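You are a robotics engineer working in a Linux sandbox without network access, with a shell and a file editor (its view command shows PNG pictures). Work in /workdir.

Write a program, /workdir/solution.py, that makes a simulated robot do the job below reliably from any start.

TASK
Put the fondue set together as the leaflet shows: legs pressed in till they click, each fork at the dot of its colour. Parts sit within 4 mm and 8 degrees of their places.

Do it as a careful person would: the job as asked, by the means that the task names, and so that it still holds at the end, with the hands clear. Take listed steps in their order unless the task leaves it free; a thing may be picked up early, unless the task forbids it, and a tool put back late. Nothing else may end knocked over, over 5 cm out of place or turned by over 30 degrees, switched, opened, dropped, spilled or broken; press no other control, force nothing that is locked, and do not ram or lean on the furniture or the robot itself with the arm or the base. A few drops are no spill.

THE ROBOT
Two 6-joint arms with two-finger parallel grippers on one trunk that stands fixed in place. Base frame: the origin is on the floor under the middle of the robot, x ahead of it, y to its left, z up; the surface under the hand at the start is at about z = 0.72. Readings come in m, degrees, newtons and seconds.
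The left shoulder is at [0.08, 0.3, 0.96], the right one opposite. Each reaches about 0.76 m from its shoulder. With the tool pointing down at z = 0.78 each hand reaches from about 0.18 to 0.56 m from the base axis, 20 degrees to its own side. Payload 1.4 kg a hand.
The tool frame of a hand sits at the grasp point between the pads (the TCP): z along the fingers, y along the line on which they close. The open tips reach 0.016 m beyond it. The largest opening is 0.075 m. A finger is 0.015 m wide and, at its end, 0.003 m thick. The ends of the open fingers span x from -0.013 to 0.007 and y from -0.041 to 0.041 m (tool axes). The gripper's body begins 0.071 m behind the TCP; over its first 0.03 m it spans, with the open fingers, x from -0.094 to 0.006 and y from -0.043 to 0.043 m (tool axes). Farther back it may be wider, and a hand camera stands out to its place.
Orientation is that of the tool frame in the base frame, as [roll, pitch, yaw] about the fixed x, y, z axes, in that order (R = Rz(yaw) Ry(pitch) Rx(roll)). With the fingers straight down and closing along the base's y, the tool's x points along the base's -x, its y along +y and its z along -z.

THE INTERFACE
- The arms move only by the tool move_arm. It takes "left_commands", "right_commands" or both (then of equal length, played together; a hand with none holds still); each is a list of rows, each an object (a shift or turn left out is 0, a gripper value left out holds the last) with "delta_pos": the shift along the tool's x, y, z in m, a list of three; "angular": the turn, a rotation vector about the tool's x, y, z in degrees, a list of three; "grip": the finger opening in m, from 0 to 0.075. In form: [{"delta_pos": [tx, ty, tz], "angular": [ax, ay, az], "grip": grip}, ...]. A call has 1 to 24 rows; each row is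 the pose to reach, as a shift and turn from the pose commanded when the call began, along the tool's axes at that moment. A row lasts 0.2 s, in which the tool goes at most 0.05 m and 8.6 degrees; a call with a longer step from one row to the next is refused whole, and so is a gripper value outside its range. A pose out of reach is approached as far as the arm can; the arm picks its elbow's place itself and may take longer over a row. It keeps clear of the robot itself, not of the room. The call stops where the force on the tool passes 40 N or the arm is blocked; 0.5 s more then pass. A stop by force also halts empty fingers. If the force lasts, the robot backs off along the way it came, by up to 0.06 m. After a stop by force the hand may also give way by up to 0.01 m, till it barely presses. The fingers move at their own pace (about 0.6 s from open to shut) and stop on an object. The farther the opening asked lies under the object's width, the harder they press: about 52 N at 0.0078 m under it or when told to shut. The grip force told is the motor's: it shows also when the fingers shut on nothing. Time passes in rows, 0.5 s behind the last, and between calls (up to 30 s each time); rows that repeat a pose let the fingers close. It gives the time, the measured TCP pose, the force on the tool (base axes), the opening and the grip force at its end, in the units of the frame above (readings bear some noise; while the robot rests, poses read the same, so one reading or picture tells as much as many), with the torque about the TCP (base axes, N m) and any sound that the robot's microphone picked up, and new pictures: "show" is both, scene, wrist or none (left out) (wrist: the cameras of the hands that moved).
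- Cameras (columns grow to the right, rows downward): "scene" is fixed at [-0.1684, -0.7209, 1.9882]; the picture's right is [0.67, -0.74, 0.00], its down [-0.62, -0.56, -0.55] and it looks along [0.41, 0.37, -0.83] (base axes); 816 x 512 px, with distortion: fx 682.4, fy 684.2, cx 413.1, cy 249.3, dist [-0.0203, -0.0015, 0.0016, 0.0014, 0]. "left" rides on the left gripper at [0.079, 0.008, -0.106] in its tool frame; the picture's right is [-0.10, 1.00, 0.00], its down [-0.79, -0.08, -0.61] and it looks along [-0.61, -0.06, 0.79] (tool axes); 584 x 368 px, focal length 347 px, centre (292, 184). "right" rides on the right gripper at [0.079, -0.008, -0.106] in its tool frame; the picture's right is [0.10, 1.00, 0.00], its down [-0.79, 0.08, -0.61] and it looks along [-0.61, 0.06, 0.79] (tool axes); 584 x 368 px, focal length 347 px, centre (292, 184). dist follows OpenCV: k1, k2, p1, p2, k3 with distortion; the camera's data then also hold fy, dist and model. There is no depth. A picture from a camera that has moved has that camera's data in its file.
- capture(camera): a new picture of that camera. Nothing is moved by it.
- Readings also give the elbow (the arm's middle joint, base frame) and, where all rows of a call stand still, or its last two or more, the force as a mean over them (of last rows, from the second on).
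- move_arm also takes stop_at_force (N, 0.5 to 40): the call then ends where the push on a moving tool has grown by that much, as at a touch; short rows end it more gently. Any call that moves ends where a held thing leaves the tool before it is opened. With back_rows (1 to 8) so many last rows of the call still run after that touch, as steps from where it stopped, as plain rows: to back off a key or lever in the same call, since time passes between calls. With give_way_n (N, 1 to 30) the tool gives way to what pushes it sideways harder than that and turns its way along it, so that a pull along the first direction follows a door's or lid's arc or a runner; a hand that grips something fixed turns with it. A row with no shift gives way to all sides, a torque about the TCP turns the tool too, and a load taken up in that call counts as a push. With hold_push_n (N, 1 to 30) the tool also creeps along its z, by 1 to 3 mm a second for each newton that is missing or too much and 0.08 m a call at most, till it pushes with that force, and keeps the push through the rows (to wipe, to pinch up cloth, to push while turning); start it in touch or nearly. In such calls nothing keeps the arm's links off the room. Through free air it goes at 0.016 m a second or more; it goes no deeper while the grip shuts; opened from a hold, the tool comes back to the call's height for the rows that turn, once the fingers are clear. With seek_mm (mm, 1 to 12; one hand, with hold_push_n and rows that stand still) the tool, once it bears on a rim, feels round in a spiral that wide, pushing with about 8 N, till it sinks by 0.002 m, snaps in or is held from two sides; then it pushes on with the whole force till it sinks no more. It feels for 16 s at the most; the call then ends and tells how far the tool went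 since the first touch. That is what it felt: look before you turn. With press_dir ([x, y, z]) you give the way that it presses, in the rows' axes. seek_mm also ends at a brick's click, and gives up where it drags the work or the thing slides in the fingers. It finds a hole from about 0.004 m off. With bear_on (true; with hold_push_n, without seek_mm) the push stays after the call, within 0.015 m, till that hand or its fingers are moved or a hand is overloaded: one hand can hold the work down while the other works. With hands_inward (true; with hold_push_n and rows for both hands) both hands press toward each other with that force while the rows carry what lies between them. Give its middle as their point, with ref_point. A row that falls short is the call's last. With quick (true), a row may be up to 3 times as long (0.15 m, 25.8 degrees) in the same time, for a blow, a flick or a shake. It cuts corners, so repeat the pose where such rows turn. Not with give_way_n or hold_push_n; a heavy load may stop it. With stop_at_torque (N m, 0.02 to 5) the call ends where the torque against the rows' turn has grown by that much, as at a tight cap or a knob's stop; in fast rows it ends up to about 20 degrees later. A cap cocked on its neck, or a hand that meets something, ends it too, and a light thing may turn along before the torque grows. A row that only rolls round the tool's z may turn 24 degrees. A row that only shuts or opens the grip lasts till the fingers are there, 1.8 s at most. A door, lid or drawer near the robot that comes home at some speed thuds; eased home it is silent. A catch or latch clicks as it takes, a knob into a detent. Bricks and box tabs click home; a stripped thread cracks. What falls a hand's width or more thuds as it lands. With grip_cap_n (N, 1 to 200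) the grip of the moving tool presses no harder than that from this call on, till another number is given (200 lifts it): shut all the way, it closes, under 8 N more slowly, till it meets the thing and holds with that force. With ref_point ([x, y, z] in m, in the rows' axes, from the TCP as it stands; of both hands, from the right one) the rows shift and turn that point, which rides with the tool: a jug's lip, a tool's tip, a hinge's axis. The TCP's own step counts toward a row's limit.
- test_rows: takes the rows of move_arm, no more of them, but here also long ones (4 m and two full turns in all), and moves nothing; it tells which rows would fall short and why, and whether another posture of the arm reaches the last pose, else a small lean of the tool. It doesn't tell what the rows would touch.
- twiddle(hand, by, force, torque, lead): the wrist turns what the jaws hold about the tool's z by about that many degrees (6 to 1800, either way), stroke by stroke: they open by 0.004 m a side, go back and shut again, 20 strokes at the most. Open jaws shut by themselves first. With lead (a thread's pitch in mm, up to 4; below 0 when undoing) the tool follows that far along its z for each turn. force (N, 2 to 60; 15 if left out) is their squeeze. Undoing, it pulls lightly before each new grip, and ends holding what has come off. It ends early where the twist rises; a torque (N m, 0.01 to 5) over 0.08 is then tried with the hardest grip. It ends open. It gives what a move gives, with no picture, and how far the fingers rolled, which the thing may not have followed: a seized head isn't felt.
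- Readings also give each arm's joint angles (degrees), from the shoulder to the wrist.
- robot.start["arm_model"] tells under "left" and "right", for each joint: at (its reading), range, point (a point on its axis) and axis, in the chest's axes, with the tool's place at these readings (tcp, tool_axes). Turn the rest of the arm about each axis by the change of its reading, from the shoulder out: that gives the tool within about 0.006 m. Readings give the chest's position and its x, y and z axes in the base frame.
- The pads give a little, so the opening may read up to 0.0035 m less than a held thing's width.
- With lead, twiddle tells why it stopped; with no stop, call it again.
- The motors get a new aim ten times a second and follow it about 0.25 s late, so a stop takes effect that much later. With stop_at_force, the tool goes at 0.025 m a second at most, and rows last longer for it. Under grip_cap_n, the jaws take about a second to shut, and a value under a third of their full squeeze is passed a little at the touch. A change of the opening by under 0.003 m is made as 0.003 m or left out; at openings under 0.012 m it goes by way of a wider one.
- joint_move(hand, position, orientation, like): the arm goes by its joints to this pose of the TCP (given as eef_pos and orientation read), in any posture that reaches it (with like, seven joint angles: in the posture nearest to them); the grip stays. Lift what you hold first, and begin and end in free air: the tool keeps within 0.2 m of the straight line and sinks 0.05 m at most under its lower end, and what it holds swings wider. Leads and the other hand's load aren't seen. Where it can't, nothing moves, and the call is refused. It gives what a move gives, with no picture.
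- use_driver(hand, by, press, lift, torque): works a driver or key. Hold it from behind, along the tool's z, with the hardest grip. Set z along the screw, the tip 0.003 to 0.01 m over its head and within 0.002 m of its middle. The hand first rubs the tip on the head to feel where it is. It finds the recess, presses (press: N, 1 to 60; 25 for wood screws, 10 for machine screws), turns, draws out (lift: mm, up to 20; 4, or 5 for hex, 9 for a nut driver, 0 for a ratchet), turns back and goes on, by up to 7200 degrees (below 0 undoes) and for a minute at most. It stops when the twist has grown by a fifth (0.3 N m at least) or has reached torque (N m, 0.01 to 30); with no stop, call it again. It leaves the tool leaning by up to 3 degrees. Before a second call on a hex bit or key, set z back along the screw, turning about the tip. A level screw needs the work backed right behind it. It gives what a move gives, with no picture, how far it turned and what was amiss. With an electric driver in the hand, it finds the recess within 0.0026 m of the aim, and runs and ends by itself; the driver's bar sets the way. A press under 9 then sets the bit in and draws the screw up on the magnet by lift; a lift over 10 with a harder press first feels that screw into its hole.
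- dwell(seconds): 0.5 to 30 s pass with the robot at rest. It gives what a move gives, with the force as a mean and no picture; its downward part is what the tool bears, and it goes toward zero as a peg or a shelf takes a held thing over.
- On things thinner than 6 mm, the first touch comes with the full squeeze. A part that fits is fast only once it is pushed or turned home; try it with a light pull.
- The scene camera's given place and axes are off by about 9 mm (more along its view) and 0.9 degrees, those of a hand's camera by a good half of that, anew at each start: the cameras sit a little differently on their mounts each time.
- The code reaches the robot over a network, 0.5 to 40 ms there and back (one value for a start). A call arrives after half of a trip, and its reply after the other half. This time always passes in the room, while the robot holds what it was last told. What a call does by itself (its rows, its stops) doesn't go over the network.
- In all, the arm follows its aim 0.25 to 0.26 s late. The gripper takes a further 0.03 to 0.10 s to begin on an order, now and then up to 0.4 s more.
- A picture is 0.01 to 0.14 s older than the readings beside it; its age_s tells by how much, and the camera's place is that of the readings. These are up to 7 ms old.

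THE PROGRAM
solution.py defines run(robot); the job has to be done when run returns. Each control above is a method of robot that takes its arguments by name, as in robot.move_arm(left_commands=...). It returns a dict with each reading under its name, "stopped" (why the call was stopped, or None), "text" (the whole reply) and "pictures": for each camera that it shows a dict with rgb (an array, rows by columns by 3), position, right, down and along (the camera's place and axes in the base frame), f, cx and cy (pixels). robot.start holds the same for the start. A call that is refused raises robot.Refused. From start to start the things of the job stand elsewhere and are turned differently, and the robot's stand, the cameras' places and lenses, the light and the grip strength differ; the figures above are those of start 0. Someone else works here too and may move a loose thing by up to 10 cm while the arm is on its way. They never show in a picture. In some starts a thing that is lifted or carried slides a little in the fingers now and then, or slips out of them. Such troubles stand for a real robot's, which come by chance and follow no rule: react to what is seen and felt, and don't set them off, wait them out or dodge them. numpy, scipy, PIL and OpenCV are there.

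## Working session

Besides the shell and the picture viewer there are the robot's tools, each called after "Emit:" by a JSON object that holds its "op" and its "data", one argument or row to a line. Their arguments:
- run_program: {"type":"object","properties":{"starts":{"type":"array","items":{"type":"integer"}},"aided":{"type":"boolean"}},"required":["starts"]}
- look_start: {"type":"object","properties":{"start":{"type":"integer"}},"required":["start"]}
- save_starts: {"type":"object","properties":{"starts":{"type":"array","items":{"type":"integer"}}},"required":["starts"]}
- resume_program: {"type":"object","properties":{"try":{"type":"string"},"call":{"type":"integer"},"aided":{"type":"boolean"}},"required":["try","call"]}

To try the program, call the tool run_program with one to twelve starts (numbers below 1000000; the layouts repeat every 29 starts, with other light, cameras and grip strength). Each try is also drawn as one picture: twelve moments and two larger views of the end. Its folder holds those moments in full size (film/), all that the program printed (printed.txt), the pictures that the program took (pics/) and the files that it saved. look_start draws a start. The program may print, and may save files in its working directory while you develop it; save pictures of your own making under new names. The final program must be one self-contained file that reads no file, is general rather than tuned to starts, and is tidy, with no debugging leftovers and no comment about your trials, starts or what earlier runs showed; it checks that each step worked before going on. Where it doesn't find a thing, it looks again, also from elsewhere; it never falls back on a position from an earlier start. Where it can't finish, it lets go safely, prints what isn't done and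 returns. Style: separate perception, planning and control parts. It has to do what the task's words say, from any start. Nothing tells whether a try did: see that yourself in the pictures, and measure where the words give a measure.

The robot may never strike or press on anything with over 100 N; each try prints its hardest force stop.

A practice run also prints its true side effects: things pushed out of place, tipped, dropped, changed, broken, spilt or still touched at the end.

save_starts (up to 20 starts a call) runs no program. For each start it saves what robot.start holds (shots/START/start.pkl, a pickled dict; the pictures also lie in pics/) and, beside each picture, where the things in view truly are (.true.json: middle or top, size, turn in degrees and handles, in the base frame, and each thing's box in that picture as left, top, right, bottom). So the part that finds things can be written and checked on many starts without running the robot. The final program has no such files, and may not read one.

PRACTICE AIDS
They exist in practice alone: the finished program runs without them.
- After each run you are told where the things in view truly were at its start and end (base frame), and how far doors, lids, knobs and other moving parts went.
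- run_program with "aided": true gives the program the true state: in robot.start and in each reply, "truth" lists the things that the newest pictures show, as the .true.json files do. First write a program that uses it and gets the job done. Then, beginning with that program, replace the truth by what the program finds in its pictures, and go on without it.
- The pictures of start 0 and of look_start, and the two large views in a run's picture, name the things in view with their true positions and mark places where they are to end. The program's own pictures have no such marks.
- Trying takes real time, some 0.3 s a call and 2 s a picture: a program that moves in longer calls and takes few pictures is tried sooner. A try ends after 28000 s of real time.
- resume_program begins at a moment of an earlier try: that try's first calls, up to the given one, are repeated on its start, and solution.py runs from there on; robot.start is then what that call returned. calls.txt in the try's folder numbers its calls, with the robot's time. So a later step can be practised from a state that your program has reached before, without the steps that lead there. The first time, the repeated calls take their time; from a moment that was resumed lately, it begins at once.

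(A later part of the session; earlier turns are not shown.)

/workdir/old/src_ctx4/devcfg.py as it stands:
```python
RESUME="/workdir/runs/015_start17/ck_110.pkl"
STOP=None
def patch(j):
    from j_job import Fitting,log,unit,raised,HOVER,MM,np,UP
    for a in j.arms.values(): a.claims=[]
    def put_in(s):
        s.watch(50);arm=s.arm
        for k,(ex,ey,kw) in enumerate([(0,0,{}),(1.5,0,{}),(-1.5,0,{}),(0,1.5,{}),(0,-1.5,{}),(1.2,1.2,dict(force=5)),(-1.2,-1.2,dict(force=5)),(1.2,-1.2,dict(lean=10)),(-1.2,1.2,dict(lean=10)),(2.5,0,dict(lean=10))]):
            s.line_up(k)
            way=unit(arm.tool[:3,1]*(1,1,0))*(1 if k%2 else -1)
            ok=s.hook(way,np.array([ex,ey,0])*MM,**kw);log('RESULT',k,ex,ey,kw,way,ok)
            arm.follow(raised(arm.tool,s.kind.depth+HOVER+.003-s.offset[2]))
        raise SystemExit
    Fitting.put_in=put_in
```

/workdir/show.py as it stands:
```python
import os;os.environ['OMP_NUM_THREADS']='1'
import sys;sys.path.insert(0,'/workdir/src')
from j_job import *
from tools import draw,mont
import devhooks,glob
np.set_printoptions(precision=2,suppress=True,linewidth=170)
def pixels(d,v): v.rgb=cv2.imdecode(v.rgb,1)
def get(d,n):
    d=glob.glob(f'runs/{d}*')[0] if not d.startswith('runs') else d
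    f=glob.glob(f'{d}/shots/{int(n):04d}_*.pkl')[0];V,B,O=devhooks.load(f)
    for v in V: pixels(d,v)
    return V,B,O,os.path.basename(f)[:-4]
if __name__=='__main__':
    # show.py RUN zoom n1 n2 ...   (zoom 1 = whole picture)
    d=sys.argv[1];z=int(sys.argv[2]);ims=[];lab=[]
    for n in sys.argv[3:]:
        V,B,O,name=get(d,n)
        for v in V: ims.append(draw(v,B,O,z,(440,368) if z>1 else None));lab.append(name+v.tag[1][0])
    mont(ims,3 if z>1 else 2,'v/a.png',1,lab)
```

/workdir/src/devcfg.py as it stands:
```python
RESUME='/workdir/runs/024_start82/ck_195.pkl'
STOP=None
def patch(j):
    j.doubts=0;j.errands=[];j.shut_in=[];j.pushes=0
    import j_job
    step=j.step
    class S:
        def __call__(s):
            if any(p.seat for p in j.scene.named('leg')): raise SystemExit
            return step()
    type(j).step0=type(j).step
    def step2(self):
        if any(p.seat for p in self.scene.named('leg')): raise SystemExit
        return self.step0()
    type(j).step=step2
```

```bash
cd /workdir && python3 show.py 025_start82 1 224 230 272 277 && grep -h "measure 1 " runs/02[2-5]*/log.txt | python3 -c "
import sys,re
import numpy as np
n=0
for l in sys.stdin:
    m=re.findall(r'\[([-\d.]+),([-\d.]+),([-\d.]+)\]',l);n+=1
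    a=np.array(m[:2],float)
    if np.abs(a[1]).max()>4 or np.abs(a[0]).max()>4: print(l[:90].strip())
print(n)"
```

```text
[127] measure 1 0.74 slid [1.8,-1.0,7.8] [0.8,0.2,-0.1] bias [0.0,0.0,0.0] gap 58.40
[204] measure 1 0.74 slid [4.3,-0.2,-3.1] [-0.4,2.3,0.3] bias [0.0,0.0,0.0] gap 10.80
[338] measure 1 0.68 slid [-0.1,6.0,-0.5] [0.1,-0.3,-0.0] bias [0.0,0.0,0.0] gap 51.20
[495] measure 1 0.65 slid [-0.0,-5.6,-0.8] [0.1,-0.1,-0.1] bias [0.0,0.0,0.0] gap 12.80
[556] measure 1 0.63 slid [2.1,-3.2,-2.4] [-0.5,4.1,0.4] bias [-0.0,0.0,0.0] gap 13.20
[614] measure 1 0.66 slid [3.8,-2.2,-3.8] [1.4,5.5,-0.8] bias [-0.0,0.0,0.0] gap 12.80
[1023] measure 1 0.67 slid [0.1,-3.4,1.3] [-0.6,8.4,0.6] bias [0.0,0.0,0.0] gap 12.80
[383] measure 1 0.66 slid [0.2,4.2,-0.3] [0.4,0.0,-0.0] bias [0.0,-0.0,0.0] gap 50.10
[419] measure 1 0.70 slid [-4.6,1.0,0.3] [1.3,-0.7,-1.3] bias [0.0,0.0,0.0] gap 52.20
[468] measure 1 0.67 slid [0.5,-5.0,-0.5] [-0.1,7.6,0.1] bias [0.0,0.0,0.0] gap 12.60
[534] measure 1 0.65 slid [1.2,-3.2,-2.0] [-0.3,7.4,0.3] bias [0.0,0.0,0.0] gap 12.90
[594] measure 1 0.75 slid [2.1,-4.9,-1.7] [-0.5,3.3,0.5] bias [0.0,0.0,0.0] gap 12.60
[780] measure 1 0.69 slid [0.1,-3.3,0.1] [-0.0,9.8,-0.0] bias [0.0,0.0,0.0] gap 12.90
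[81] measure 1 0.69 slid [-2.1,4.5,-1.8] [-0.2,-2.3,0.3] bias [-0.0,0.0,0.0] gap 51.10
[220] measure 1 0.59 slid [-2.0,0.6,4.2] [-1.0,0.7,0.2] bias [-2.5,0.0,0.1] gap 14.50
[256] measure 1 0.64 slid [4.3,-0.4,-3.1] [-0.4,2.7,0.2] bias [0.0,0.0,0.0] gap 10.80
[386] measure 1 0.60 slid [0.2,4.1,-0.6] [0.9,0.3,-0.2] bias [0.0,0.0,0.0] gap 51.70
[528] measure 1 0.66 slid [2.0,-4.4,-3.1] [-0.7,1.1,0.6] bias [0.0,0.0,0.0] gap 12.90
[585] measure 1 0.41 slid [3.5,-3.3,1.9] [0.2,6.6,-0.1] bias [0.0,0.0,0.0] gap 12.90
[646] measure 1 0.64 slid [4.0,-5.0,-3.5] [-0.6,3.1,0.5] bias [0.0,0.0,0.0] gap 12.90
[717] measure 1 0.52 slid [5.6,-3.2,-5.5] [-0.4,6.3,0.4] bias [0.0,0.0,0.0] gap 12.90
[779] measure 1 0.59 slid [5.2,-2.7,-4.9] [0.0,6.0,-0.0] bias [-0.0,0.0,0.0] gap 12.90
[840] measure 1 0.46 slid [4.6,-2.9,-3.3] [0.3,10.8,-0.2] bias [0.0,0.0,0.0] gap 13.10
[715] measure 1 0.76 slid [5.9,-1.4,-6.7] [1.3,1.7,-0.7] bias [0.0,0.0,0.0] gap 12.90
[227] measure 1 0.54 slid [6.2,0.5,-7.2] [-0.6,12.4,0.3] bias [0.0,0.0,0.0] gap 10.60
[455] measure 1 0.77 slid [-4.7,0.0,-1.7] [-0.1,-1.3,0.2] bias [0.0,0.0,0.0] gap 52.40
[64] measure 1 0.80 slid [-5.2,-5.3,0.0] [5.2,4.9,-7.8] bias [0.0,-0.0,0.0] gap 49.50
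[62] measure 1 0.62 slid [-4.2,0.3,-2.8] [-0.1,-0.1,0.1] bias [0.0,0.0,0.0] gap 51.00
[250] measure 1 0.71 slid [6.0,0.4,-5.1] [-0.4,10.6,0.3] bias [0.0,0.0,0.0] gap 10.80
[292] measure 1 0.71 slid [4.7,0.2,-3.2] [-0.2,8.8,0.2] bias [0.0,0.0,0.0] gap 10.80
[242] measure 1 0.77 slid [6.2,1.1,-1.6] [-1.6,12.2,0.9] bias [0.0,0.0,0.0] gap 11.00
[272] measure 1 0.74 slid [5.6,0.2,-3.5] [-0.3,10.3,0.2] bias [0.0,0.0,0.0] gap 11.00
206
```

View /workdir/v/a.png

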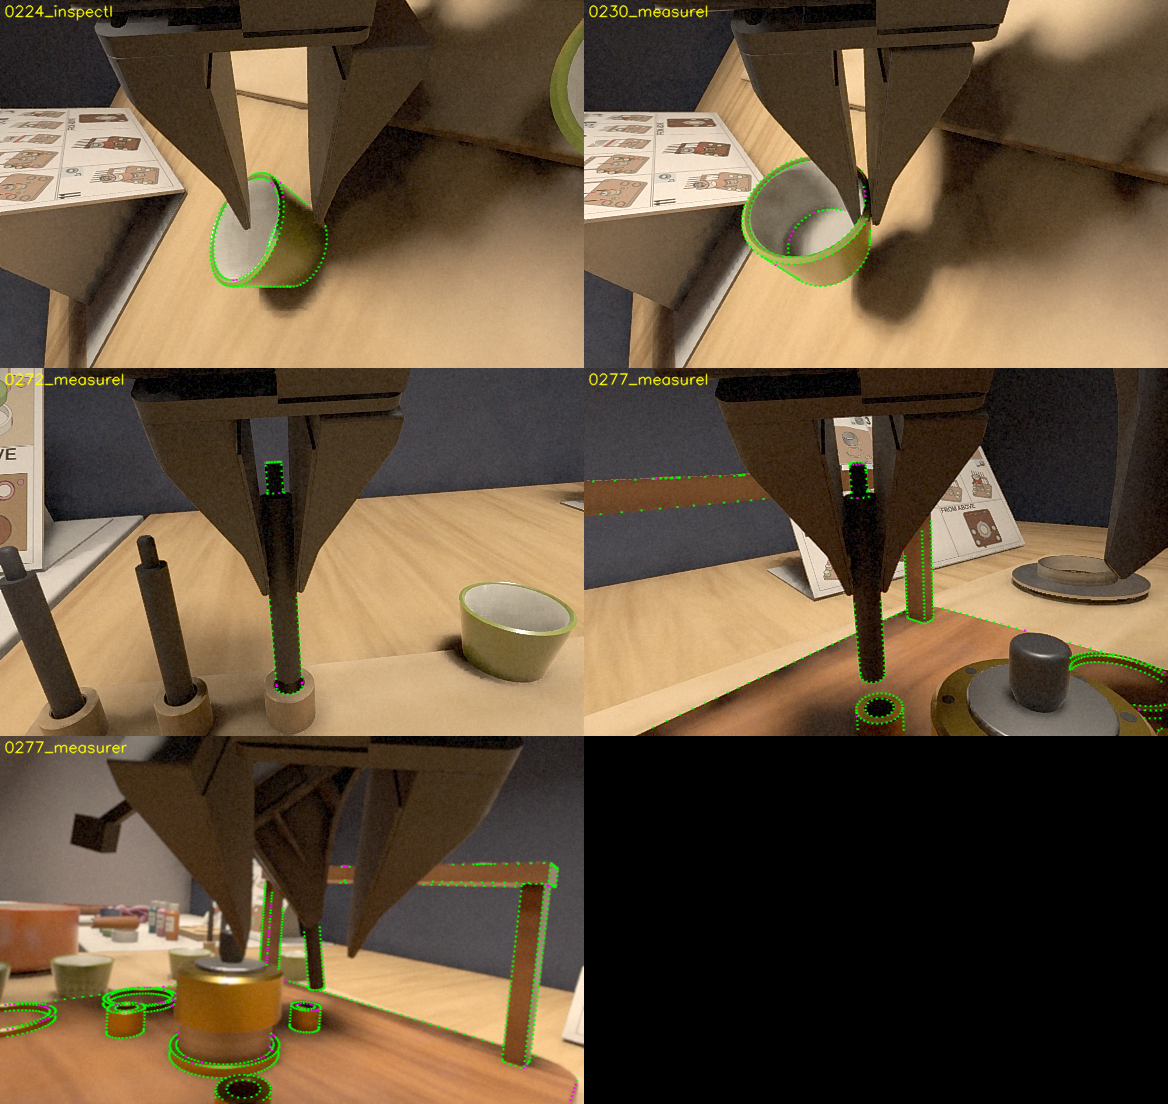

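```bash
cd /workdir && printf 'RESUME=None\nSTOP=None\n' > src/devcfg.py && wc -l src/*.py && cat src/b_arm.py
```

```text
   321 src/a_geometry.py
   247 src/b_arm.py
   325 src/c_models.py
   206 src/d_edges.py
     2 src/devcfg.py
    51 src/devhooks.py
   326 src/e_perception.py
   420 src/f_planning.py
   243 src/g_control.py
   186 src/h_eyes.py
   414 src/i_hands.py
   235 src/j_job.py
  2976 total
from a_geometry import *

# =============================================================================
# The robot: kinematics, the shape of a hand, and the errors of its readings
# =============================================================================

SIDES = ("left", "right")
SIGN = {"left": -1, "right": 1}
SHOULDER = {"left": np.array([0.06, 0.3, 0.96]), "right": np.array([0.06, -0.3, 0.96])}
JOINT_LOW = np.array([-148, -88, 2, -88, 2, -118.0])
JOINT_HIGH = np.array([173, 118, 175, 88, 178, 118.0])
SHOULDER_OUT, UPPER_ARM, FOREARM, WRIST = 0.02, 0.264, np.array([0.245, 0, 0.06]), 0.0739
STRAIGHT = np.degrees(np.arctan2(FOREARM[2], FOREARM[0]))     # the elbow's angle at full stretch
WRIST_TO_TCP = np.array([0.0437, 0, 0.1664])
FINGERS_DOWN = np.diag([-1.0, 1.0, -1.0])
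OPEN = 0.075
CAMERA_MOUNT = {"left": pose(turn([-28.47, -31.38, 91.60]), [0.0794, 0.0081, -0.106]),
                "right": pose(turn([-30.58, -27.78, 81.25]), [0.0790, -0.0078, -0.106])}


def other(side):
    return "left" if side == "right" else "right"


def attitude(azimuth, tilt, roll=0.0):
    """Fingers leaning out by tilt toward the azimuth; without roll they close level."""
    return rot_z(azimuth) @ rot_y(-tilt) @ rot_z(roll) @ FINGERS_DOWN


def forward(side, q):
    """The tool's pose, the places of shoulder, elbow and both wrist joints, and the wrist's axes."""
    s, q = SIGN[side], np.moveaxis(np.asarray(q, float), -1, 0)
    swing = rot_z(s * q[0])
    wrist = swing @ rot_y(q[1] + q[2] + q[3] - 180)
    links = [swing[..., 0] * SHOULDER_OUT, (swing @ rot_y(q[1]))[..., 2] * UPPER_ARM,
             swing @ rot_y(q[1] + q[2] - 90) @ FOREARM, -WRIST * wrist[..., 2]]
    places = SHOULDER[side] + np.cumsum(links, 0)
    R = wrist @ rot_x(-s * (q[4] - 90)) @ rot_z(-s * q[5]) @ FINGERS_DOWN
    return pose(R, places[-1] + R @ WRIST_TO_TCP), places, wrist


def solve(side, T):
    """Joint angles for a tool pose, and the degrees that they have to spare (below zero: out of reach)."""
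    s, R = SIGN[side], T[..., :3, :3]
    w = T[..., :3, 3] - R @ WRIST_TO_TCP - SHOULDER[side]
    swing = bearing(w)
    M = rot_z(-swing) @ R @ FINGERS_DOWN
    pitch = np.arctan2(M[..., 0, 2], M[..., 2, 2])
    r, z = np.hypot(w[..., 0], w[..., 1]) - SHOULDER_OUT + WRIST * np.sin(pitch), w[..., 2] + WRIST * np.cos(pitch)
    fore = np.hypot(FOREARM[0], FOREARM[2])
    cosine = (r * r + z * z - UPPER_ARM ** 2 - fore ** 2) / (2 * UPPER_ARM * fore)
    bend = np.arccos(np.clip(cosine, -1, 1))
    lift = np.arctan2(r, z) - np.arctan2(fore * np.sin(bend), UPPER_ARM + fore * np.cos(bend))
    elbow = bend + np.radians(STRAIGHT)
    q = np.degrees(np.stack([np.radians(s * swing), lift, elbow, pitch + np.pi - lift - elbow,
                             np.pi / 2 + s * np.arcsin(np.clip(M[..., 1, 2], -1, 1)),
                             -s * np.arctan2(M[..., 1, 0], M[..., 1, 1])], -1))
    slack = np.minimum(q - JOINT_LOW, JOINT_HIGH - q).min(-1)
    return q, np.minimum(slack, (UPPER_ARM + fore - np.hypot(r, z)) / MM + 1.5)


def finger_outline(gap):
    """The edges of the fingers that the hand's own camera sees."""
    shape = Shape()
    for s in (1, -1):
        def at(*corners):
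            return [(x, s * (gap / MM / 2 + y), z) for x, y, z in corners]
        shape.line(*at((5.5, 0, 15.4), (-5, 0, 15.5), (-17.3, 0, 1.8), (-43.3, 0, -38.4)))
        shape.line(*at((5.5, 0, 15.4), (5.5, 2.6, 15.4), (7, 6.5, -13.2), (8.7, 21.8, -54.2)))
        shape.block(at((3.5, 0, 14), (-5, 0, 14), (-17, 0, 1), (-43, 0, -39), (3, 0, -57), (3, 2, 5), (3, 15, -57)))
    return shape.box((-90, 7), (-70, 70), (-80, -65), edges=False)


def hand_solid(gap, whole=False):
    """What a hand hides: its fingers and their slide, and with whole also its motor and camera."""
    shape, half = Shape(), gap / MM / 2
    for s in (1, -1):
        def at(*corners):
            return [(x, s * (half + y), z) for x, y, z in corners]
        waist = [(7, 6.5, -13.2), (7, 0, -13.2), (-27, 0, -13.2)]
        shape.block(at((5.5, 0, 15.6), (-5, 0, 15.6), (5.5, 2.6, 15.6), (-17.3, 0, 1.8), *waist))
        shape.block(at((8.7, 22, -54.2), (9, 24, -66), (9, 0, -66), (-62, 0, -66), (-62, 15, -66), *waist))
    width = max(half + 26, 45)
    shape.box((-94, 10), (-width, width), (-100, -64), edges=False)
    if whole:
        shape.tube((-200, -100), 33, at=(-45, 0), edges="").box((-15, 104), (-24, 24), (-136, -96), edges=False)
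    return shape


FINGER_PROFILE = np.array([(5.5, 15.6), (-5, 15.6), (-18, 2), (-35, -18), (-52, -31), (-75, -42), (-96, -46),
                           (-96, -66), (9, -66), (7, -13)], float)       # x and z in the tool's frame, mm


def _finger_points():
    """Points on one finger whose pad lies at y = 0."""
    rim = [np.linspace(a, b, 1 + int(norm(b - a) / (4 if max(a[1], b[1]) > 0 else 8)), endpoint=False)
           for a, b in zip(FINGER_PROFILE, np.roll(FINGER_PROFILE, -1, 0))]
    face = [(x, z) for x in range(-1, -90, -8) for z in (9, 2, -6, -14, -24, -34, -46)
            if cv2.pointPolygonTest(FINGER_PROFILE.astype(np.float32), (x, z), True) > 3]
    x, z = np.vstack([*rim, face]).T
    thickness = np.interp(z, (-66, -54, -13, 15.6), (25, 22, 6.5, 2.6))
    return np.vstack([np.c_[x, 0 * x, z], np.c_[x, thickness, z]]) * MM


def _hand_balls():
    """Centres and radii of the balls that cover a hand without its fingers."""
    slide = [(x, y, -70, 15) for x in np.linspace(-84, -3, 6) for y in np.linspace(-32, 32, 5)]
    motor = [(-45, 0, z, 32) for z in range(-95, -200, -20)]
    stick = [(x, 0, -122, 10) for x in range(-10, 80, 10)]
    camera = [(*(np.array([79.2, 0, -106]) + rot_y(-38) @ corner), 5)
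              for corner in product((-7.5, 0, 7.5), (-16, -5, 5, 16), (-18, -4))]
    return np.array([*slide, *motor, *stick, *camera]) * MM


FINGER_POINTS, HAND_BALLS = _finger_points(), _hand_balls()


def hand_balls(gap):
    """Rows of x, y, z and radius that cover a hand with this opening, in the tool's frame."""
    finger = np.c_[FINGER_POINTS + (0, gap / 2, 0), np.zeros(len(FINGER_POINTS))]
    return np.vstack([finger, finger * (1, -1, 1, 1), HAND_BALLS])


def arm_balls(side, q):
    """For each row of joint angles, the balls that cover the arm from the elbow to the wrist's motor."""
    _, (_, elbow, knuckle, wrist), axes = forward(side, q)
    centres = [elbow + (knuckle - elbow) * share for share in np.linspace(0, 1, 7)]
    centres += [(knuckle + wrist) / 2, wrist + axes[..., 0] * 0.05, wrist + axes[..., 0] * 0.075]
    centres = np.stack(centres, -2)
    return np.concatenate([centres, np.full(centres.shape[:-1] + (1,), 0.038)], -1)


def trunk(margin):
    """The robot's shoulder plate, mast and shoulders, grown by so many mm."""
    shape = Shape().box((-100, 161 + margin), (-433 - margin, 433 + margin), (790 - margin, 851 + margin), edges=False)
    for at, top, radius in (((-40, 0), 2000, 33), ((60, 300), 1003, 63), ((60, -300), 1003, 63)):
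        shape.tube((830, top + margin), radius + margin, at=at, edges="")
    return Body(shape, np.eye(4), "trunk")


TRUNK, KEEP_OUT = trunk(0), trunk(7)      # the robot refuses to take a hand, by its readings, into the latter


def arm_body(side, reading, tool, gap, margin=0.0):
    """The whole arm as one body, for the other arm to keep clear of and as a screen to its camera."""
    shape = hand_solid(gap, whole=True)
    _, places, axes = forward(side, solve(side, reading)[0])
    ends = apply(inverse(reading), [*places, places[-1] + axes[:, 0] * 0.095])
    for a, b in zip(ends, ends[1:]):
        shape.tube((-25, norm(b - a) / MM + 10), 40 + margin / MM, frame=pose(align(UP, b - a), a), edges="")
    if margin:
        shape.box((-96 - margin / MM, 100 + margin / MM), np.array([-1, 1]) * (gap / 2 + 0.025 + margin) / MM,
                  (-135, -60), edges=False)
    return Body(shape, tool, side + " arm")


class Calibration:
    """Learns, from pictures of a known body, where one hand truly is for each reading."""

    SCATTER = np.r_[[0.8 * MM] * 3, np.radians([0.15] * 3)]    # what the model cannot explain
    OFFSETS = np.array([0.5, 0.35, 0.25, 3.0, 1.5, 2.8])       # how far the joints' zeros may be off
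    SAG = np.array([0, -1.2, 0, -4.9, -7.9, 0])                # degrees that a joint gives for a metre of lever
    FOOTING = np.array([[2.25, 0, 0, 4.12, -0.66, 0.08], [-6.97, 0, 0, 0.1, 3.02, -0.57],
                        [-0.79, 0, 0, -0.48, -0.1, 0.15]])     # mm that the readings' origin moves with each zero

    def __init__(self, side):
        self.side = side
        self.mount = CAMERA_MOUNT[side]
        self.weights = np.eye(self.basis(forward(side, [0, 0, 90, 60, 90, 0])[0]).shape[1])[0]
        self.sightings = []

    def basis(self, T):
        """Pose errors: first the usual one, then those from joint zeros, sag, footing, links and the camera's seat."""
        q = solve(self.side, T)[0]
        s, R, shoulder = SIGN[self.side], T[:3, :3], SHOULDER[self.side]
        _, places, wrist = forward(self.side, q)
        axes = np.array([s * UP, wrist[:, 1], wrist[:, 1], wrist[:, 1], -s * wrist[:, 0], s * R[:, 2]])
        origins = np.array([shoulder, *places, places[-1]])

        def turns(origin, axes):
            return np.radians(np.vstack([np.cross(axes, T[:3, 3] - origin).T, np.transpose(axes)]))

        def shifts(columns):
            return np.vstack([columns * MM, 0 * columns])

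        joints, tilts, mirror = turns(origins, axes), turns(shoulder, np.eye(3)[:2]), np.diag([1.0, s, 1.0])
        sag = joints * np.cross(axes, apply(T, [-0.03, 0, -0.1]) - origins)[:, 2]
        usual = sag @ self.SAG - 1.02 * tilts[:, 1] + shifts(mirror) @ (-1.3, -1.5, -1.8)
        links = [rot_z(s * q[0]) @ rot_y(angle) for angle in (q[1], q[1] + q[2])] + [wrist]
        return np.column_stack([usual, (joints + shifts(mirror @ self.FOOTING)) * self.OFFSETS, sag[:, 1:5] * (0.4, 0.4, 1.5, 5),
                                shifts(np.eye(3)) * 1.2, tilts * 0.25, *(shifts(link) * 0.35 for link in links),
                                shifts(R) * 0.6, turns(apply(T, self.mount[:3, 3]), R.T) * 0.18])

    def truth(self, reading):
        return nudged(reading, self.basis(reading) @ self.weights)

    def reading(self, truth):
        T = truth
        for _ in range(3):
            T = nudged(truth, -self.basis(T) @ self.weights)
        return T

    def note(self, reading, camera, covariance):
        """Records that the camera was found at this pose, so surely, at this reading."""
        truth = camera @ inverse(self.mount)
        doubt = 3 * carried(truth[:3, 3] - camera[:3, 3]) @ covariance @ carried(truth[:3, 3] - camera[:3, 3]).T
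        white = np.linalg.inv(np.linalg.cholesky(doubt + np.diag(self.SCATTER ** 2)))
        self.sightings.append([white, self.basis(reading), reading, truth])


def carried(lever):
    """Turns the step of a pose into the step of a point that rides with it at this lever."""
    carry = np.eye(6)
    carry[:3, 3:] = np.cross(np.eye(3), lever).T
    return carry


def learn(calibrations, landmark=None):
    """Fits the arms' errors to their sightings, trusting the odd ones less.

    A landmark, on which all sightings were taken, is shifted and turned on the table to suit them.
    """
    size = len(calibrations[0].weights) - 1
    total = size * len(calibrations) + 3
    rows = []
    for n, calibration in enumerate(calibrations):
        for white, basis, reading, truth in calibration.sightings:
            A = np.zeros((6, total))
            A[:, n * size:(n + 1) * size] = basis[:, 1:]
            if landmark:
                A[:, -3:] = -carried(truth[:3, 3] - landmark.place)[:, [0, 1, 5]] * (0.03, 0.03, 0.1)
            rows.append((white @ A, white @ (step_between(reading, truth) - basis[:, 0])))
    if not rows:
        return
    A, y = (np.array(column) for column in zip(*rows))
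    trust = np.ones(len(rows))
    for _ in range(5):
        weighted = (A * trust[:, None, None]).reshape(-1, total)
        x = np.linalg.solve(np.eye(total) + weighted.T @ A.reshape(-1, total), weighted.T @ y.ravel())
        trust = 1 / (1 + (norm(A @ x - y, axis=1) / 4) ** 4)
    for n, calibration in enumerate(calibrations):
        calibration.weights = np.r_[1, x[n * size:(n + 1) * size]]
    if landmark:
        before, landmark.pose = landmark.pose, nudged(landmark.pose, [0.03 * x[-3], 0.03 * x[-2], 0, 0, 0, 0.1 * x[-1]])
        for calibration in calibrations:
            for sighting in calibration.sightings:
                sighting[3] = landmark.pose @ inverse(before) @ sighting[3]
```

```bash
cd /workdir && cat src/g_control.py src/h_eyes.py
```

```text
from f_planning import *

# =============================================================================
# Control: moving the arms by what their readings tell
# =============================================================================


class Trouble(Exception):
    """A step went wrong; the job looks at how things stand and tries again."""


class Lost(Trouble):
    """A thing is not where it was thought to be."""

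    def __init__(self, thing, why):
        super().__init__(why)
        self.thing = thing


class Misheld(Trouble):
    """The held part has to be put down and gripped anew."""


class Link:
    """The robot and the last thing that it told."""

    def __init__(self, robot):
        self.robot, self.reply = robot, robot.start
        self.clicks = 0           # how many clicks have been heard

    def move(self, control, **arguments):
        """Moves an arm by one of the robot's controls. Returns why it stopped short, or None."""
        try:
            self.reply = getattr(self.robot, control)(**arguments)
        except self.robot.Refused as refusal:
            raise Trouble(f"a move was refused: {refusal}") from refusal
        self.clicks += bool(re.search("heard.*(snap|click)", self.reply["text"]))
        return self.reply["stopped"] or ("out of reach" if "out of reach" in self.reply["text"] else None)


class Arm:
    """One arm. Its methods take true poses of the tool and turn them into commands."""

    BACKLASH = np.array([0.04, 0.16, 0.08, 0.22, 0.25, 0.25])     # degrees by which friction holds each joint back

    def __init__(self, link, side):
        self.link, self.side = link, side
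        self.calibration = Calibration(side)
        self.bias = np.zeros(6)           # what the last picture showed the calibration to be off by here
        self.command = self.reading
        self.aim = self.joints            # where the command holds the joints, but for the scatter of each move
        self.drag = np.zeros(6)           # how far friction now holds them back
        self.own = Room([KEEP_OUT], -np.inf)
        self.wood = np.zeros(3)           # the tint that the table has for this hand's camera
        self.claims = []                  # poses to which the tool is about to go, for the other arm to leave free
        self.part = self.held = None      # what the fingers hold, and its pose in the tool's frame
        self.width = 0.0                  # its width between the pads

    def told(self, name):
        return self.link.reply[f"{self.side}_{name}"]

    @property
    def reading(self):
        return pose(Rotation.from_euler("xyz", self.told("orientation"), degrees=True).as_matrix(), self.told("eef_pos"))

    @property
    def joints(self):
        return solve(self.side, self.reading)[0]

    @property
    def tool(self):
        return self.truth_for(self.reading)

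    @property
    def gap(self):
        return self.told("finger_gap")

    @property
    def force(self):
        return np.array(self.told("force"))

    @property
    def mount(self):
        return self.calibration.mount

    def body(self, margin=0.0):
        return arm_body(self.side, self.reading, self.tool, self.gap, margin)

    def space(self):
        """The bodies that the other arm has to keep clear of."""
        return [self.body(0.015), *(arm_body(self.side, self.reading_for(T), T, self.gap, 0.01) for T in self.claims)]

    def truth_for(self, reading):
        return nudged(self.calibration.truth(reading), self.bias)

    def reading_for(self, tool):
        return self.calibration.reading(nudged(tool, -self.bias))

    def reaches(self, tool):
        reading = self.reading_for(tool)
        return solve(self.side, reading)[1] > SLACK and (
            reading[0, 3] > 0.33 or self.own.clearance(self.side, reading[None], 0.05)[0] > 0.002)

    @property
    def grasp(self):
        """The Grip that the fingers have on what they hold."""
        return Grip(inverse(self.held), self.width, 0.0)

    def hold(self, part):
        """Notes that a part, or none, rides with the tool from now on."""
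        self.part, self.held = part, part and inverse(self.tool) @ part.pose

    def set_bias(self, bias, carry=True):
        self.bias = bias
        if self.part and carry:
            self.part.pose = self.tool @ self.held

    def command_for(self, q):
        """The command that would hold the joints at these angles if they had no friction."""
        return nudged(self.command, step_between(*forward(self.side, [self.aim + self.drag, q])[0]))

    def expect(self, commands):
        """Works out where these commands will leave the joints, and their friction."""
        free = forward(self.side, self.aim + self.drag)[0]
        path = [nudged(free, step_between(self.command, command)) for command in commands]
        for q in solve(self.side, np.array(path))[0]:
            self.drag = np.clip(q - self.aim, -self.BACKLASH, self.BACKLASH)
            self.aim = q - self.drag

    def play(self, commands, grip=None, **options):
        """Sends commanded poses, one a row. Returns why the arm stopped short, or None."""
        stopped = None
        self.expect(commands)
        for first in range(0, len(commands), 24):
            steps = inverse(self.command) @ np.array(commands[first:first + 24])
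            rows = [{"delta_pos": step[:3, 3].tolist(), "angular": turn_of(step[:3, :3]).tolist()} for step in steps]
            if grip is not None:
                rows = [dict(row, grip=float(np.clip(grip, 0, OPEN))) for row in rows]
            stopped = self.link.move("move_arm", **{f"{self.side}_commands": rows}, **options)
            self.command = self.reading if stopped else pose(commands[first:first + 24][-1][:3, :3], self.reading[:3, 3])
            if stopped:
                break
        if self.told("joint angles")[3] < STRAIGHT:
            self.bend_elbow()
        surprise = apart(forward(self.side, self.aim)[0], self.reading)[0]
        self.aim += (self.joints - self.aim) * (1.0 if stopped or options else np.clip(surprise / 0.004, 0.35, 1))
        self.set_bias(self.bias)
        if self.part and ("left the tool" in (stopped or "") or self.gap < max(0.3 * self.width, self.width - 0.005)):
            part = self.part
            self.hold(None)
            raise Lost(part, f"the {part.name} slipped out of the fingers")
        return stopped

    def bend_elbow(self):
        """Rows cannot bring back an elbow that has gone through its full stretch, but a move by the joints can."""
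        goal = shifted(self.reading, unit(SHOULDER[self.side] - self.reading[:3, 3]) * 0.006 + UP * 0.008)
        log('ELBOW', self.told("joint angles"))  # dev
        self.link.move("joint_move", hand=self.side, position=goal[:3, 3].tolist(),
                       orientation=Rotation.from_matrix(goal[:3, :3]).as_euler("xyz", degrees=True).tolist(),
                       like=np.insert(solve(self.side, goal)[0], 2, 0).tolist())
        log('ELBOW now', self.told("joint angles"), (self.reading - goal)[:3, 3] / MM)  # dev
        self.command = pose(goal[:3, :3], self.reading[:3, 3])

    def slide(self, tool, pace=0.012, onward=None):
        """Moves straight to a pose nearby, so many metres a row, allowing for the joints' friction.

        With onward, the friction is then taken up for a move in that direction, which will so keep its line.
        """
        q = solve(self.side, self.reading_for(tool))[0]
        goal = self.command_for(q + np.where(np.abs(q - self.aim) > 0.04, self.BACKLASH * np.sign(q - self.aim), self.drag))
        shares = eased(max(apart(self.command, goal)[0] / pace, np.abs(q - self.aim).max() / 3))
        commands = [between(self.command, goal, share) for share in shares]
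        if onward is not None:
            ahead = solve(self.side, self.reading_for(shifted(tool, onward * 0.006)))[0] - q
            commands += [goal, self.command_for(q + np.clip(ahead, -self.BACKLASH, self.BACKLASH))]
        return self.play(commands)

    def miss(self, tool, levers=np.zeros((1, 3))):
        """How far some points that ride with the tool are from where this pose puts them; height counts less."""
        return norm((apply(tool, levers) - apply(self.tool, levers)) * (1, 1, 0.4), axis=1).max()

    def settle(self, tool, tolerance, levers=np.zeros((1, 3)), tries=3, onward=None):
        """Corrects the command till the miss is small. Returns False if the hand seems to have met something."""
        force = self.force
        for n in range(tries):
            before = self.miss(tool, levers)
            if before < tolerance and (n or onward is None):
                break
            stopped = self.slide(tool, onward=onward)
            if stopped or norm(self.force - force) > 14 or self.miss(tool, levers) > max(0.006, 0.8 * before):
                log('MET', stopped, self.force - force, before / MM, self.miss(tool, levers) / MM)  # dev
                return False
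        return True

    def follow(self, tool):
        """Moves straight to a pose, getting back on the line after each stretch."""
        start = self.tool
        count = 1 + int(apart(start, tool)[0] / 0.03)
        for n in range(count):
            stopped = self.slide(between(start, tool, (n + 1) / count))
            if stopped:
                raise Trouble(f"the {self.side} hand was stopped: {stopped}")

    def press(self, force, rows, path=(), direction=-UP):
        """Creeps down till the tool pushes with this force, then keeps that push along a path of the tool."""
        steps = [self.command @ inverse(self.reading_for(path[0])) @ self.reading_for(tool) for tool in path]
        return self.play([self.command] * rows + steps, hold_push_n=force, press_dir=(direction @ self.tool[:3, :3]).tolist())

    def drag_along(self, way):
        """Slides what the fingers pinch over the table. It is borne up lightly meanwhile, or it would wedge."""
        start, asked = self.tool[:3, 3], np.zeros(3)
        for _ in range(3 + int(norm(way) / 0.025)):
            left = (start + way - self.tool[:3, 3]) * (1, 1, 0)
            if norm(left) < 0.005 or norm(asked + left - way) > 0.05:
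                break
            step = unit(left) * min(norm(left), 0.025)
            stopped = self.press(1, 0, [shifted(self.tool, step * share) for share in np.linspace(0, 1, 9)], UP)
            log('drag', (self.tool[:3, 3] - start) / MM, self.force, stopped)  # dev
            if stopped:
                return
            asked += step
        self.slide(shifted(self.tool, 0.7 * (self.tool[:3, 3] - start - asked) * (1, 1, 0)))     # takes the strain off

    def travel(self, corners, pace=0.035):
        """Moves by the joints through these corners."""
        for a, b in zip(corners, corners[1:]):
            path = forward(self.side, np.linspace(a, b, 25))[0]
            rows = max(max(distance / pace, angle / (pace * 190)) for distance, angle in map(apart, path, path[1:])) * 24
            shares = eased(max(rows, np.abs(b - a).max() / 8))[:, None]
            start = solve(self.side, self.command)[0]
            stopped = self.play(list(forward(self.side, start + (b - start) * shares)[0]))
            if stopped:
                raise Trouble(f"the {self.side} arm stopped on its way: {stopped}")

    def grip(self, gap):
        self.play([self.command], gap)


def eased(rows):
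    """Shares of a way, one a row, for a move that takes so many rows at full speed and starts and ends gently."""
    count = int(np.ceil(rows + (2.0 if rows > 1 else 0.0 if rows > 0 else 1.0)))
    speeds = np.minimum(np.minimum(np.arange(count), np.arange(count)[::-1]) + 1, 3)
    return np.cumsum(speeds) / speeds.sum()
from e_perception import *
from g_control import *

# =============================================================================
# Control: going places and looking at things
# =============================================================================

TALL, SMALL = 0.945, 0.785        # heights that nothing on the table, and no loose part but the pot, reaches
SWEEPS = [[("left", 0.33, 0.43, 0, 15, 0.36), ("left", 0.5, 0.42, 0, 30, 0.36), ("left", 0.7, 0.38, 0, 45, 0.36),
           ("left", 0.7, 0.18, 0, 45, 0.36), ("left", 0.68, 0, 0, 50, 0.36), ("right", 0.68, -0.02, 0, 42, 0.36),
           ("right", 0.66, -0.24, 0, 40, 0.36), ("right", 0.5, -0.44, 0, 30, 0.36), ("right", 0.33, -0.48, 0, 20, 0.36)],
          [("right", 0.3, -0.53, -20, 15, 0.3), ("right", 0.45, -0.53, 10, 25, 0.3), ("right", 0.21, -0.3, -50, 15, 0.25),
           ("right", 0.21, -0.05, 20, 25, 0.25), ("right", 0.66, -0.1, 0, 30, 0.27), ("left", 0.7, 0.05, 0, 40, 0.27),
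           ("left", 0.21, 0.15, -20, 25, 0.25), ("left", 0.22, 0.3, -50, 15, 0.25)]]
CIRCLES = [[(True, 0, 20, 0.3), (True, 45, 40, 0.3), (True, -45, 40, 0.3)],
           [(False, 0, 45, 0.3), (False, 30, 30, 0.3), (True, 0, 55, 0.36), (True, 0, 0, 0.24)]]


class Explorer:
    """Moves the arms round what is known of the table, and keeps that knowledge fresh."""

    def __init__(self, robot):
        self.robot, self.link, self.scene = robot, Link(robot), Scene()
        self.arms = {side: Arm(self.link, side) for side in SIDES}

    def room(self, arm):
        """What an arm has to keep clear of; while things are missing, it keeps above them."""
        missing = self.scene.missing()
        floor = TALL if not self.scene.rack else 0.82 if KINDS["pot"] in missing else SMALL if missing else TABLE
        return Room([*self.scene.obstacles(arm.part), *self.arms[other(arm.side)].space()], floor)

    def go(self, arm, tool):
        """Brings the tool to a pose by a clear way."""
        if apart(arm.tool, tool)[0] > 0.08:
            arm.set_bias(np.zeros(6))
        load = arm.part and apply(arm.held, arm.part.shape.skin)
        cruise = 0.775 + arm.tool[2, 3] - arm.part.skin[:, 2].min() if arm.part else 0.81
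        corners = route(arm, tool, self.room(arm), arm.gap, load, cruise)
        if corners is None:
            raise Trouble(f"no clear way for the {arm.side} arm")
        arm.travel(corners, 0.025 if arm.part else 0.035)

    def rest(self, arm):
        """Takes an arm up and out to its own side."""
        out = -30 * SIGN[arm.side]
        tool = pose(attitude(out, 20), SHOULDER[arm.side] + heading(out) * 0.3 + UP * 0.07)
        if apart(arm.tool, tool)[0] > 0.03:
            self.go(arm, tool)

    def make_way(self, arm):
        """Takes the other arm out of this one's way, unless it holds something."""
        neighbour = self.arms[other(arm.side)]
        if not neighbour.part:
            try:
                self.rest(neighbour)
            except Trouble:
                self.rest(arm)
                self.rest(neighbour)

    def snap(self, arm, picture=None):
        """A view from a hand's camera, placed by the calibrated readings."""
        picture = picture or self.robot.capture(camera=arm.side)["pictures"][arm.side]
        camera, neighbour = arm.tool @ arm.mount, self.arms[other(arm.side)].body()
        view = View(picture, camera, [(hand_solid(arm.gap), inverse(arm.mount), 1.2 * MM), (TRUNK.shape, inverse(camera), 0),
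                                      (neighbour.shape, inverse(camera) @ neighbour.pose, 2 * MM)], arm.wood)
        view.tag = (self.robot.count, arm.side)  # dev
        return view

    def aim(self, arm, target, distance, direction, *without):
        """Points a hand's camera at a spot, or at some points. Returns whether it could."""
        screens = [*self.scene.things(*without), self.arms[other(arm.side)].body()] if self.scene.rack else ()
        for tool in viewpoints(arm, np.atleast_2d(target), self.room(arm), distance, direction, screens):
            try:
                self.go(arm, tool)
                return True
            except Trouble:
                continue
        return False

    def sight_base(self, arm, view):
        """Adds to an arm's calibration from a view of the base."""
        covariance = orient(view, [self.scene.base], 0.04)
        if covariance is not None:
            arm.calibration.note(arm.reading, view.pose, covariance)
            learn([a.calibration for a in self.arms.values()], self.scene.base)

    def calibrate(self):
        """Finds the base, and from views of it the errors of both arms. Returns the views."""
        left, right = self.arms["left"], self.arms["right"]
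        for arm in (left, right):
            arm.calibration.mount = find_mount(arm.side, self.robot.start["pictures"][arm.side], arm.gap)
        views = [(arm, arm.reading, self.snap(arm, self.robot.start["pictures"][arm.side])) for arm in (left, right)]
        view = views[-1][2]
        for y, swing in ((-0.1, 0), (0.0, 20), (-0.2, -20), (0.1, 0), (-0.1, 30), (None, None)):
            self.scene.base = find_base(view)
            if self.scene.base or y is None:
                break
            self.aim(right, np.array([0.43, y, MAT]), 0.42, looking(25 + swing, 35))
            view = self.snap(right)
        if not self.scene.base:
            raise Trouble("the base is not to be seen")
        self.sight_base(right, view)
        for arm in (right, left):
            self.make_way(arm)
            wishes = [(0, 0, 0, 35), (20, 0, 40, 45), (20, 0, -40, 45), (60, 0, 0, 65), (-50, 70, -15, 15),
                      (-50, -70, 20, 25), (40, 60, 20, 55), (40, -60, -20, 55), (0, 0, 15, 25), (0, 0, -15, 50)]
            for x, y, swing, slant in wishes:
                target = apply(self.scene.base.pose, np.array([x, y, BOARD]) * MM)
                out = bearing(target - SHOULDER[arm.side])
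                if len(arm.calibration.sightings) < 7 and self.aim(arm, target, 0.34, looking(out + swing, slant)):
                    views.append((arm, arm.reading, self.snap(arm)))
                    self.sight_base(arm, views[-1][2])
            if len(arm.calibration.sightings) < 4:
                raise Trouble(f"the {arm.side} camera does not make out the base")
        for arm in (left, right):
            arm.wood = table_tint([view for owner, _, view in views if owner is arm], self.scene.base)
        for arm, reading, view in views:
            view.pose, view.wood = arm.truth_for(reading) @ arm.mount, arm.wood
        return [view for _, _, view in views]

    def sweep(self, spots):
        """Views of spots on the table: rows of the side that looks, x, y from the base, swing, slant and distance."""
        views = []
        for side, x, y, swing, slant, distance in spots:
            arm, target = self.arms[side], np.array([x, self.scene.base.place[1] + y, MAT])
            self.make_way(arm)
            if self.aim(arm, target, distance, looking(bearing(target - SHOULDER[side]) + swing, slant)):
                views.append(self.snap(arm))
        return views

    def circle(self, points, looks, *without):
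        """Views of some points: rows of whether the nearer free hand looks, swing, slant and distance."""
        middle, views = points.mean(0), []
        arms = sorted((arm for arm in self.arms.values() if not arm.part), key=lambda arm: norm(middle - SHOULDER[arm.side]))
        for is_near, swing, slant, distance in looks:
            arm = arms[0 if is_near else -1]
            self.make_way(arm)
            if self.aim(arm, points, distance, looking(bearing(middle - SHOULDER[arm.side]) + swing, slant), *without):
                views.append(self.snap(arm))
        return views

    def search(self, part, poses):
        """Finds a part again: from several sides where it was last seen, then all over the table."""
        scene, views = self.scene, []
        spot = np.r_[part.middle[:2], scene.ground([part.middle])] + lattice((0.04, 0.04, 0), 0.04)
        scene.parts.remove(part)
        try:
            for n, looks in enumerate(CIRCLES + SWEEPS):
                views += self.circle(spot, looks) if n < len(CIRCLES) else self.sweep(looks)
                share, T = find_again(views, scene, part.kind, [part.pose, *poses])
                shot('search', views[-6:], [part.at(T)] if share else [], scene.things())  # dev
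                if share > (LIKELY if n else SURE):
                    part.pose = T
                    log('FOUND', part.name, share, part.place / MM, tilt_of(part.pose))  # dev
                    return
            raise Trouble(f"the {part.name} is nowhere to be seen")
        finally:
            scene.parts.append(part)

    def relocate_base(self):
        """Finds the base again after it has been moved."""
        scene, views = self.scene, []
        for looks in CIRCLES:
            views += self.circle(scene.base.middle[None], [(*look[:3], 0.38) for look in looks], *scene.assembly())
            T = find_fixture(views, scene.things(*scene.assembly()), BASE, scene.base.pose, (0.09, 0.09), 30)
            shot('base', views, [scene.base.at(scene.base.pose if T is None else T)], scene.things(*scene.assembly()))  # dev
            if T is not None:
                log('BASE moved', (T[:3, 3] - scene.base.place) / MM, yaw_of(T) - yaw_of(scene.base.pose), 'at', T[:3, 3] / MM, yaw_of(T))  # dev
                scene.move_base(T)
                return
        raise Trouble("the base is not to be seen")

    def survey(self):
        """Finds everything, looking into more corners as long as something is missing."""
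        views = self.calibrate()
        for spots in SWEEPS:
            views += self.sweep(spots)
            if not self.scene.rack:
                find_fixtures(views, self.scene)
            if self.scene.rack:
                find_parts(views, self.scene)
            if not self.scene.missing():
                shot('survey', views, self.scene.things())  # dev
                return
        shot('survey', views, self.scene.things())  # dev
        raise Trouble(f"not to be seen: {', '.join(kind.name for kind in self.scene.missing())}")
```

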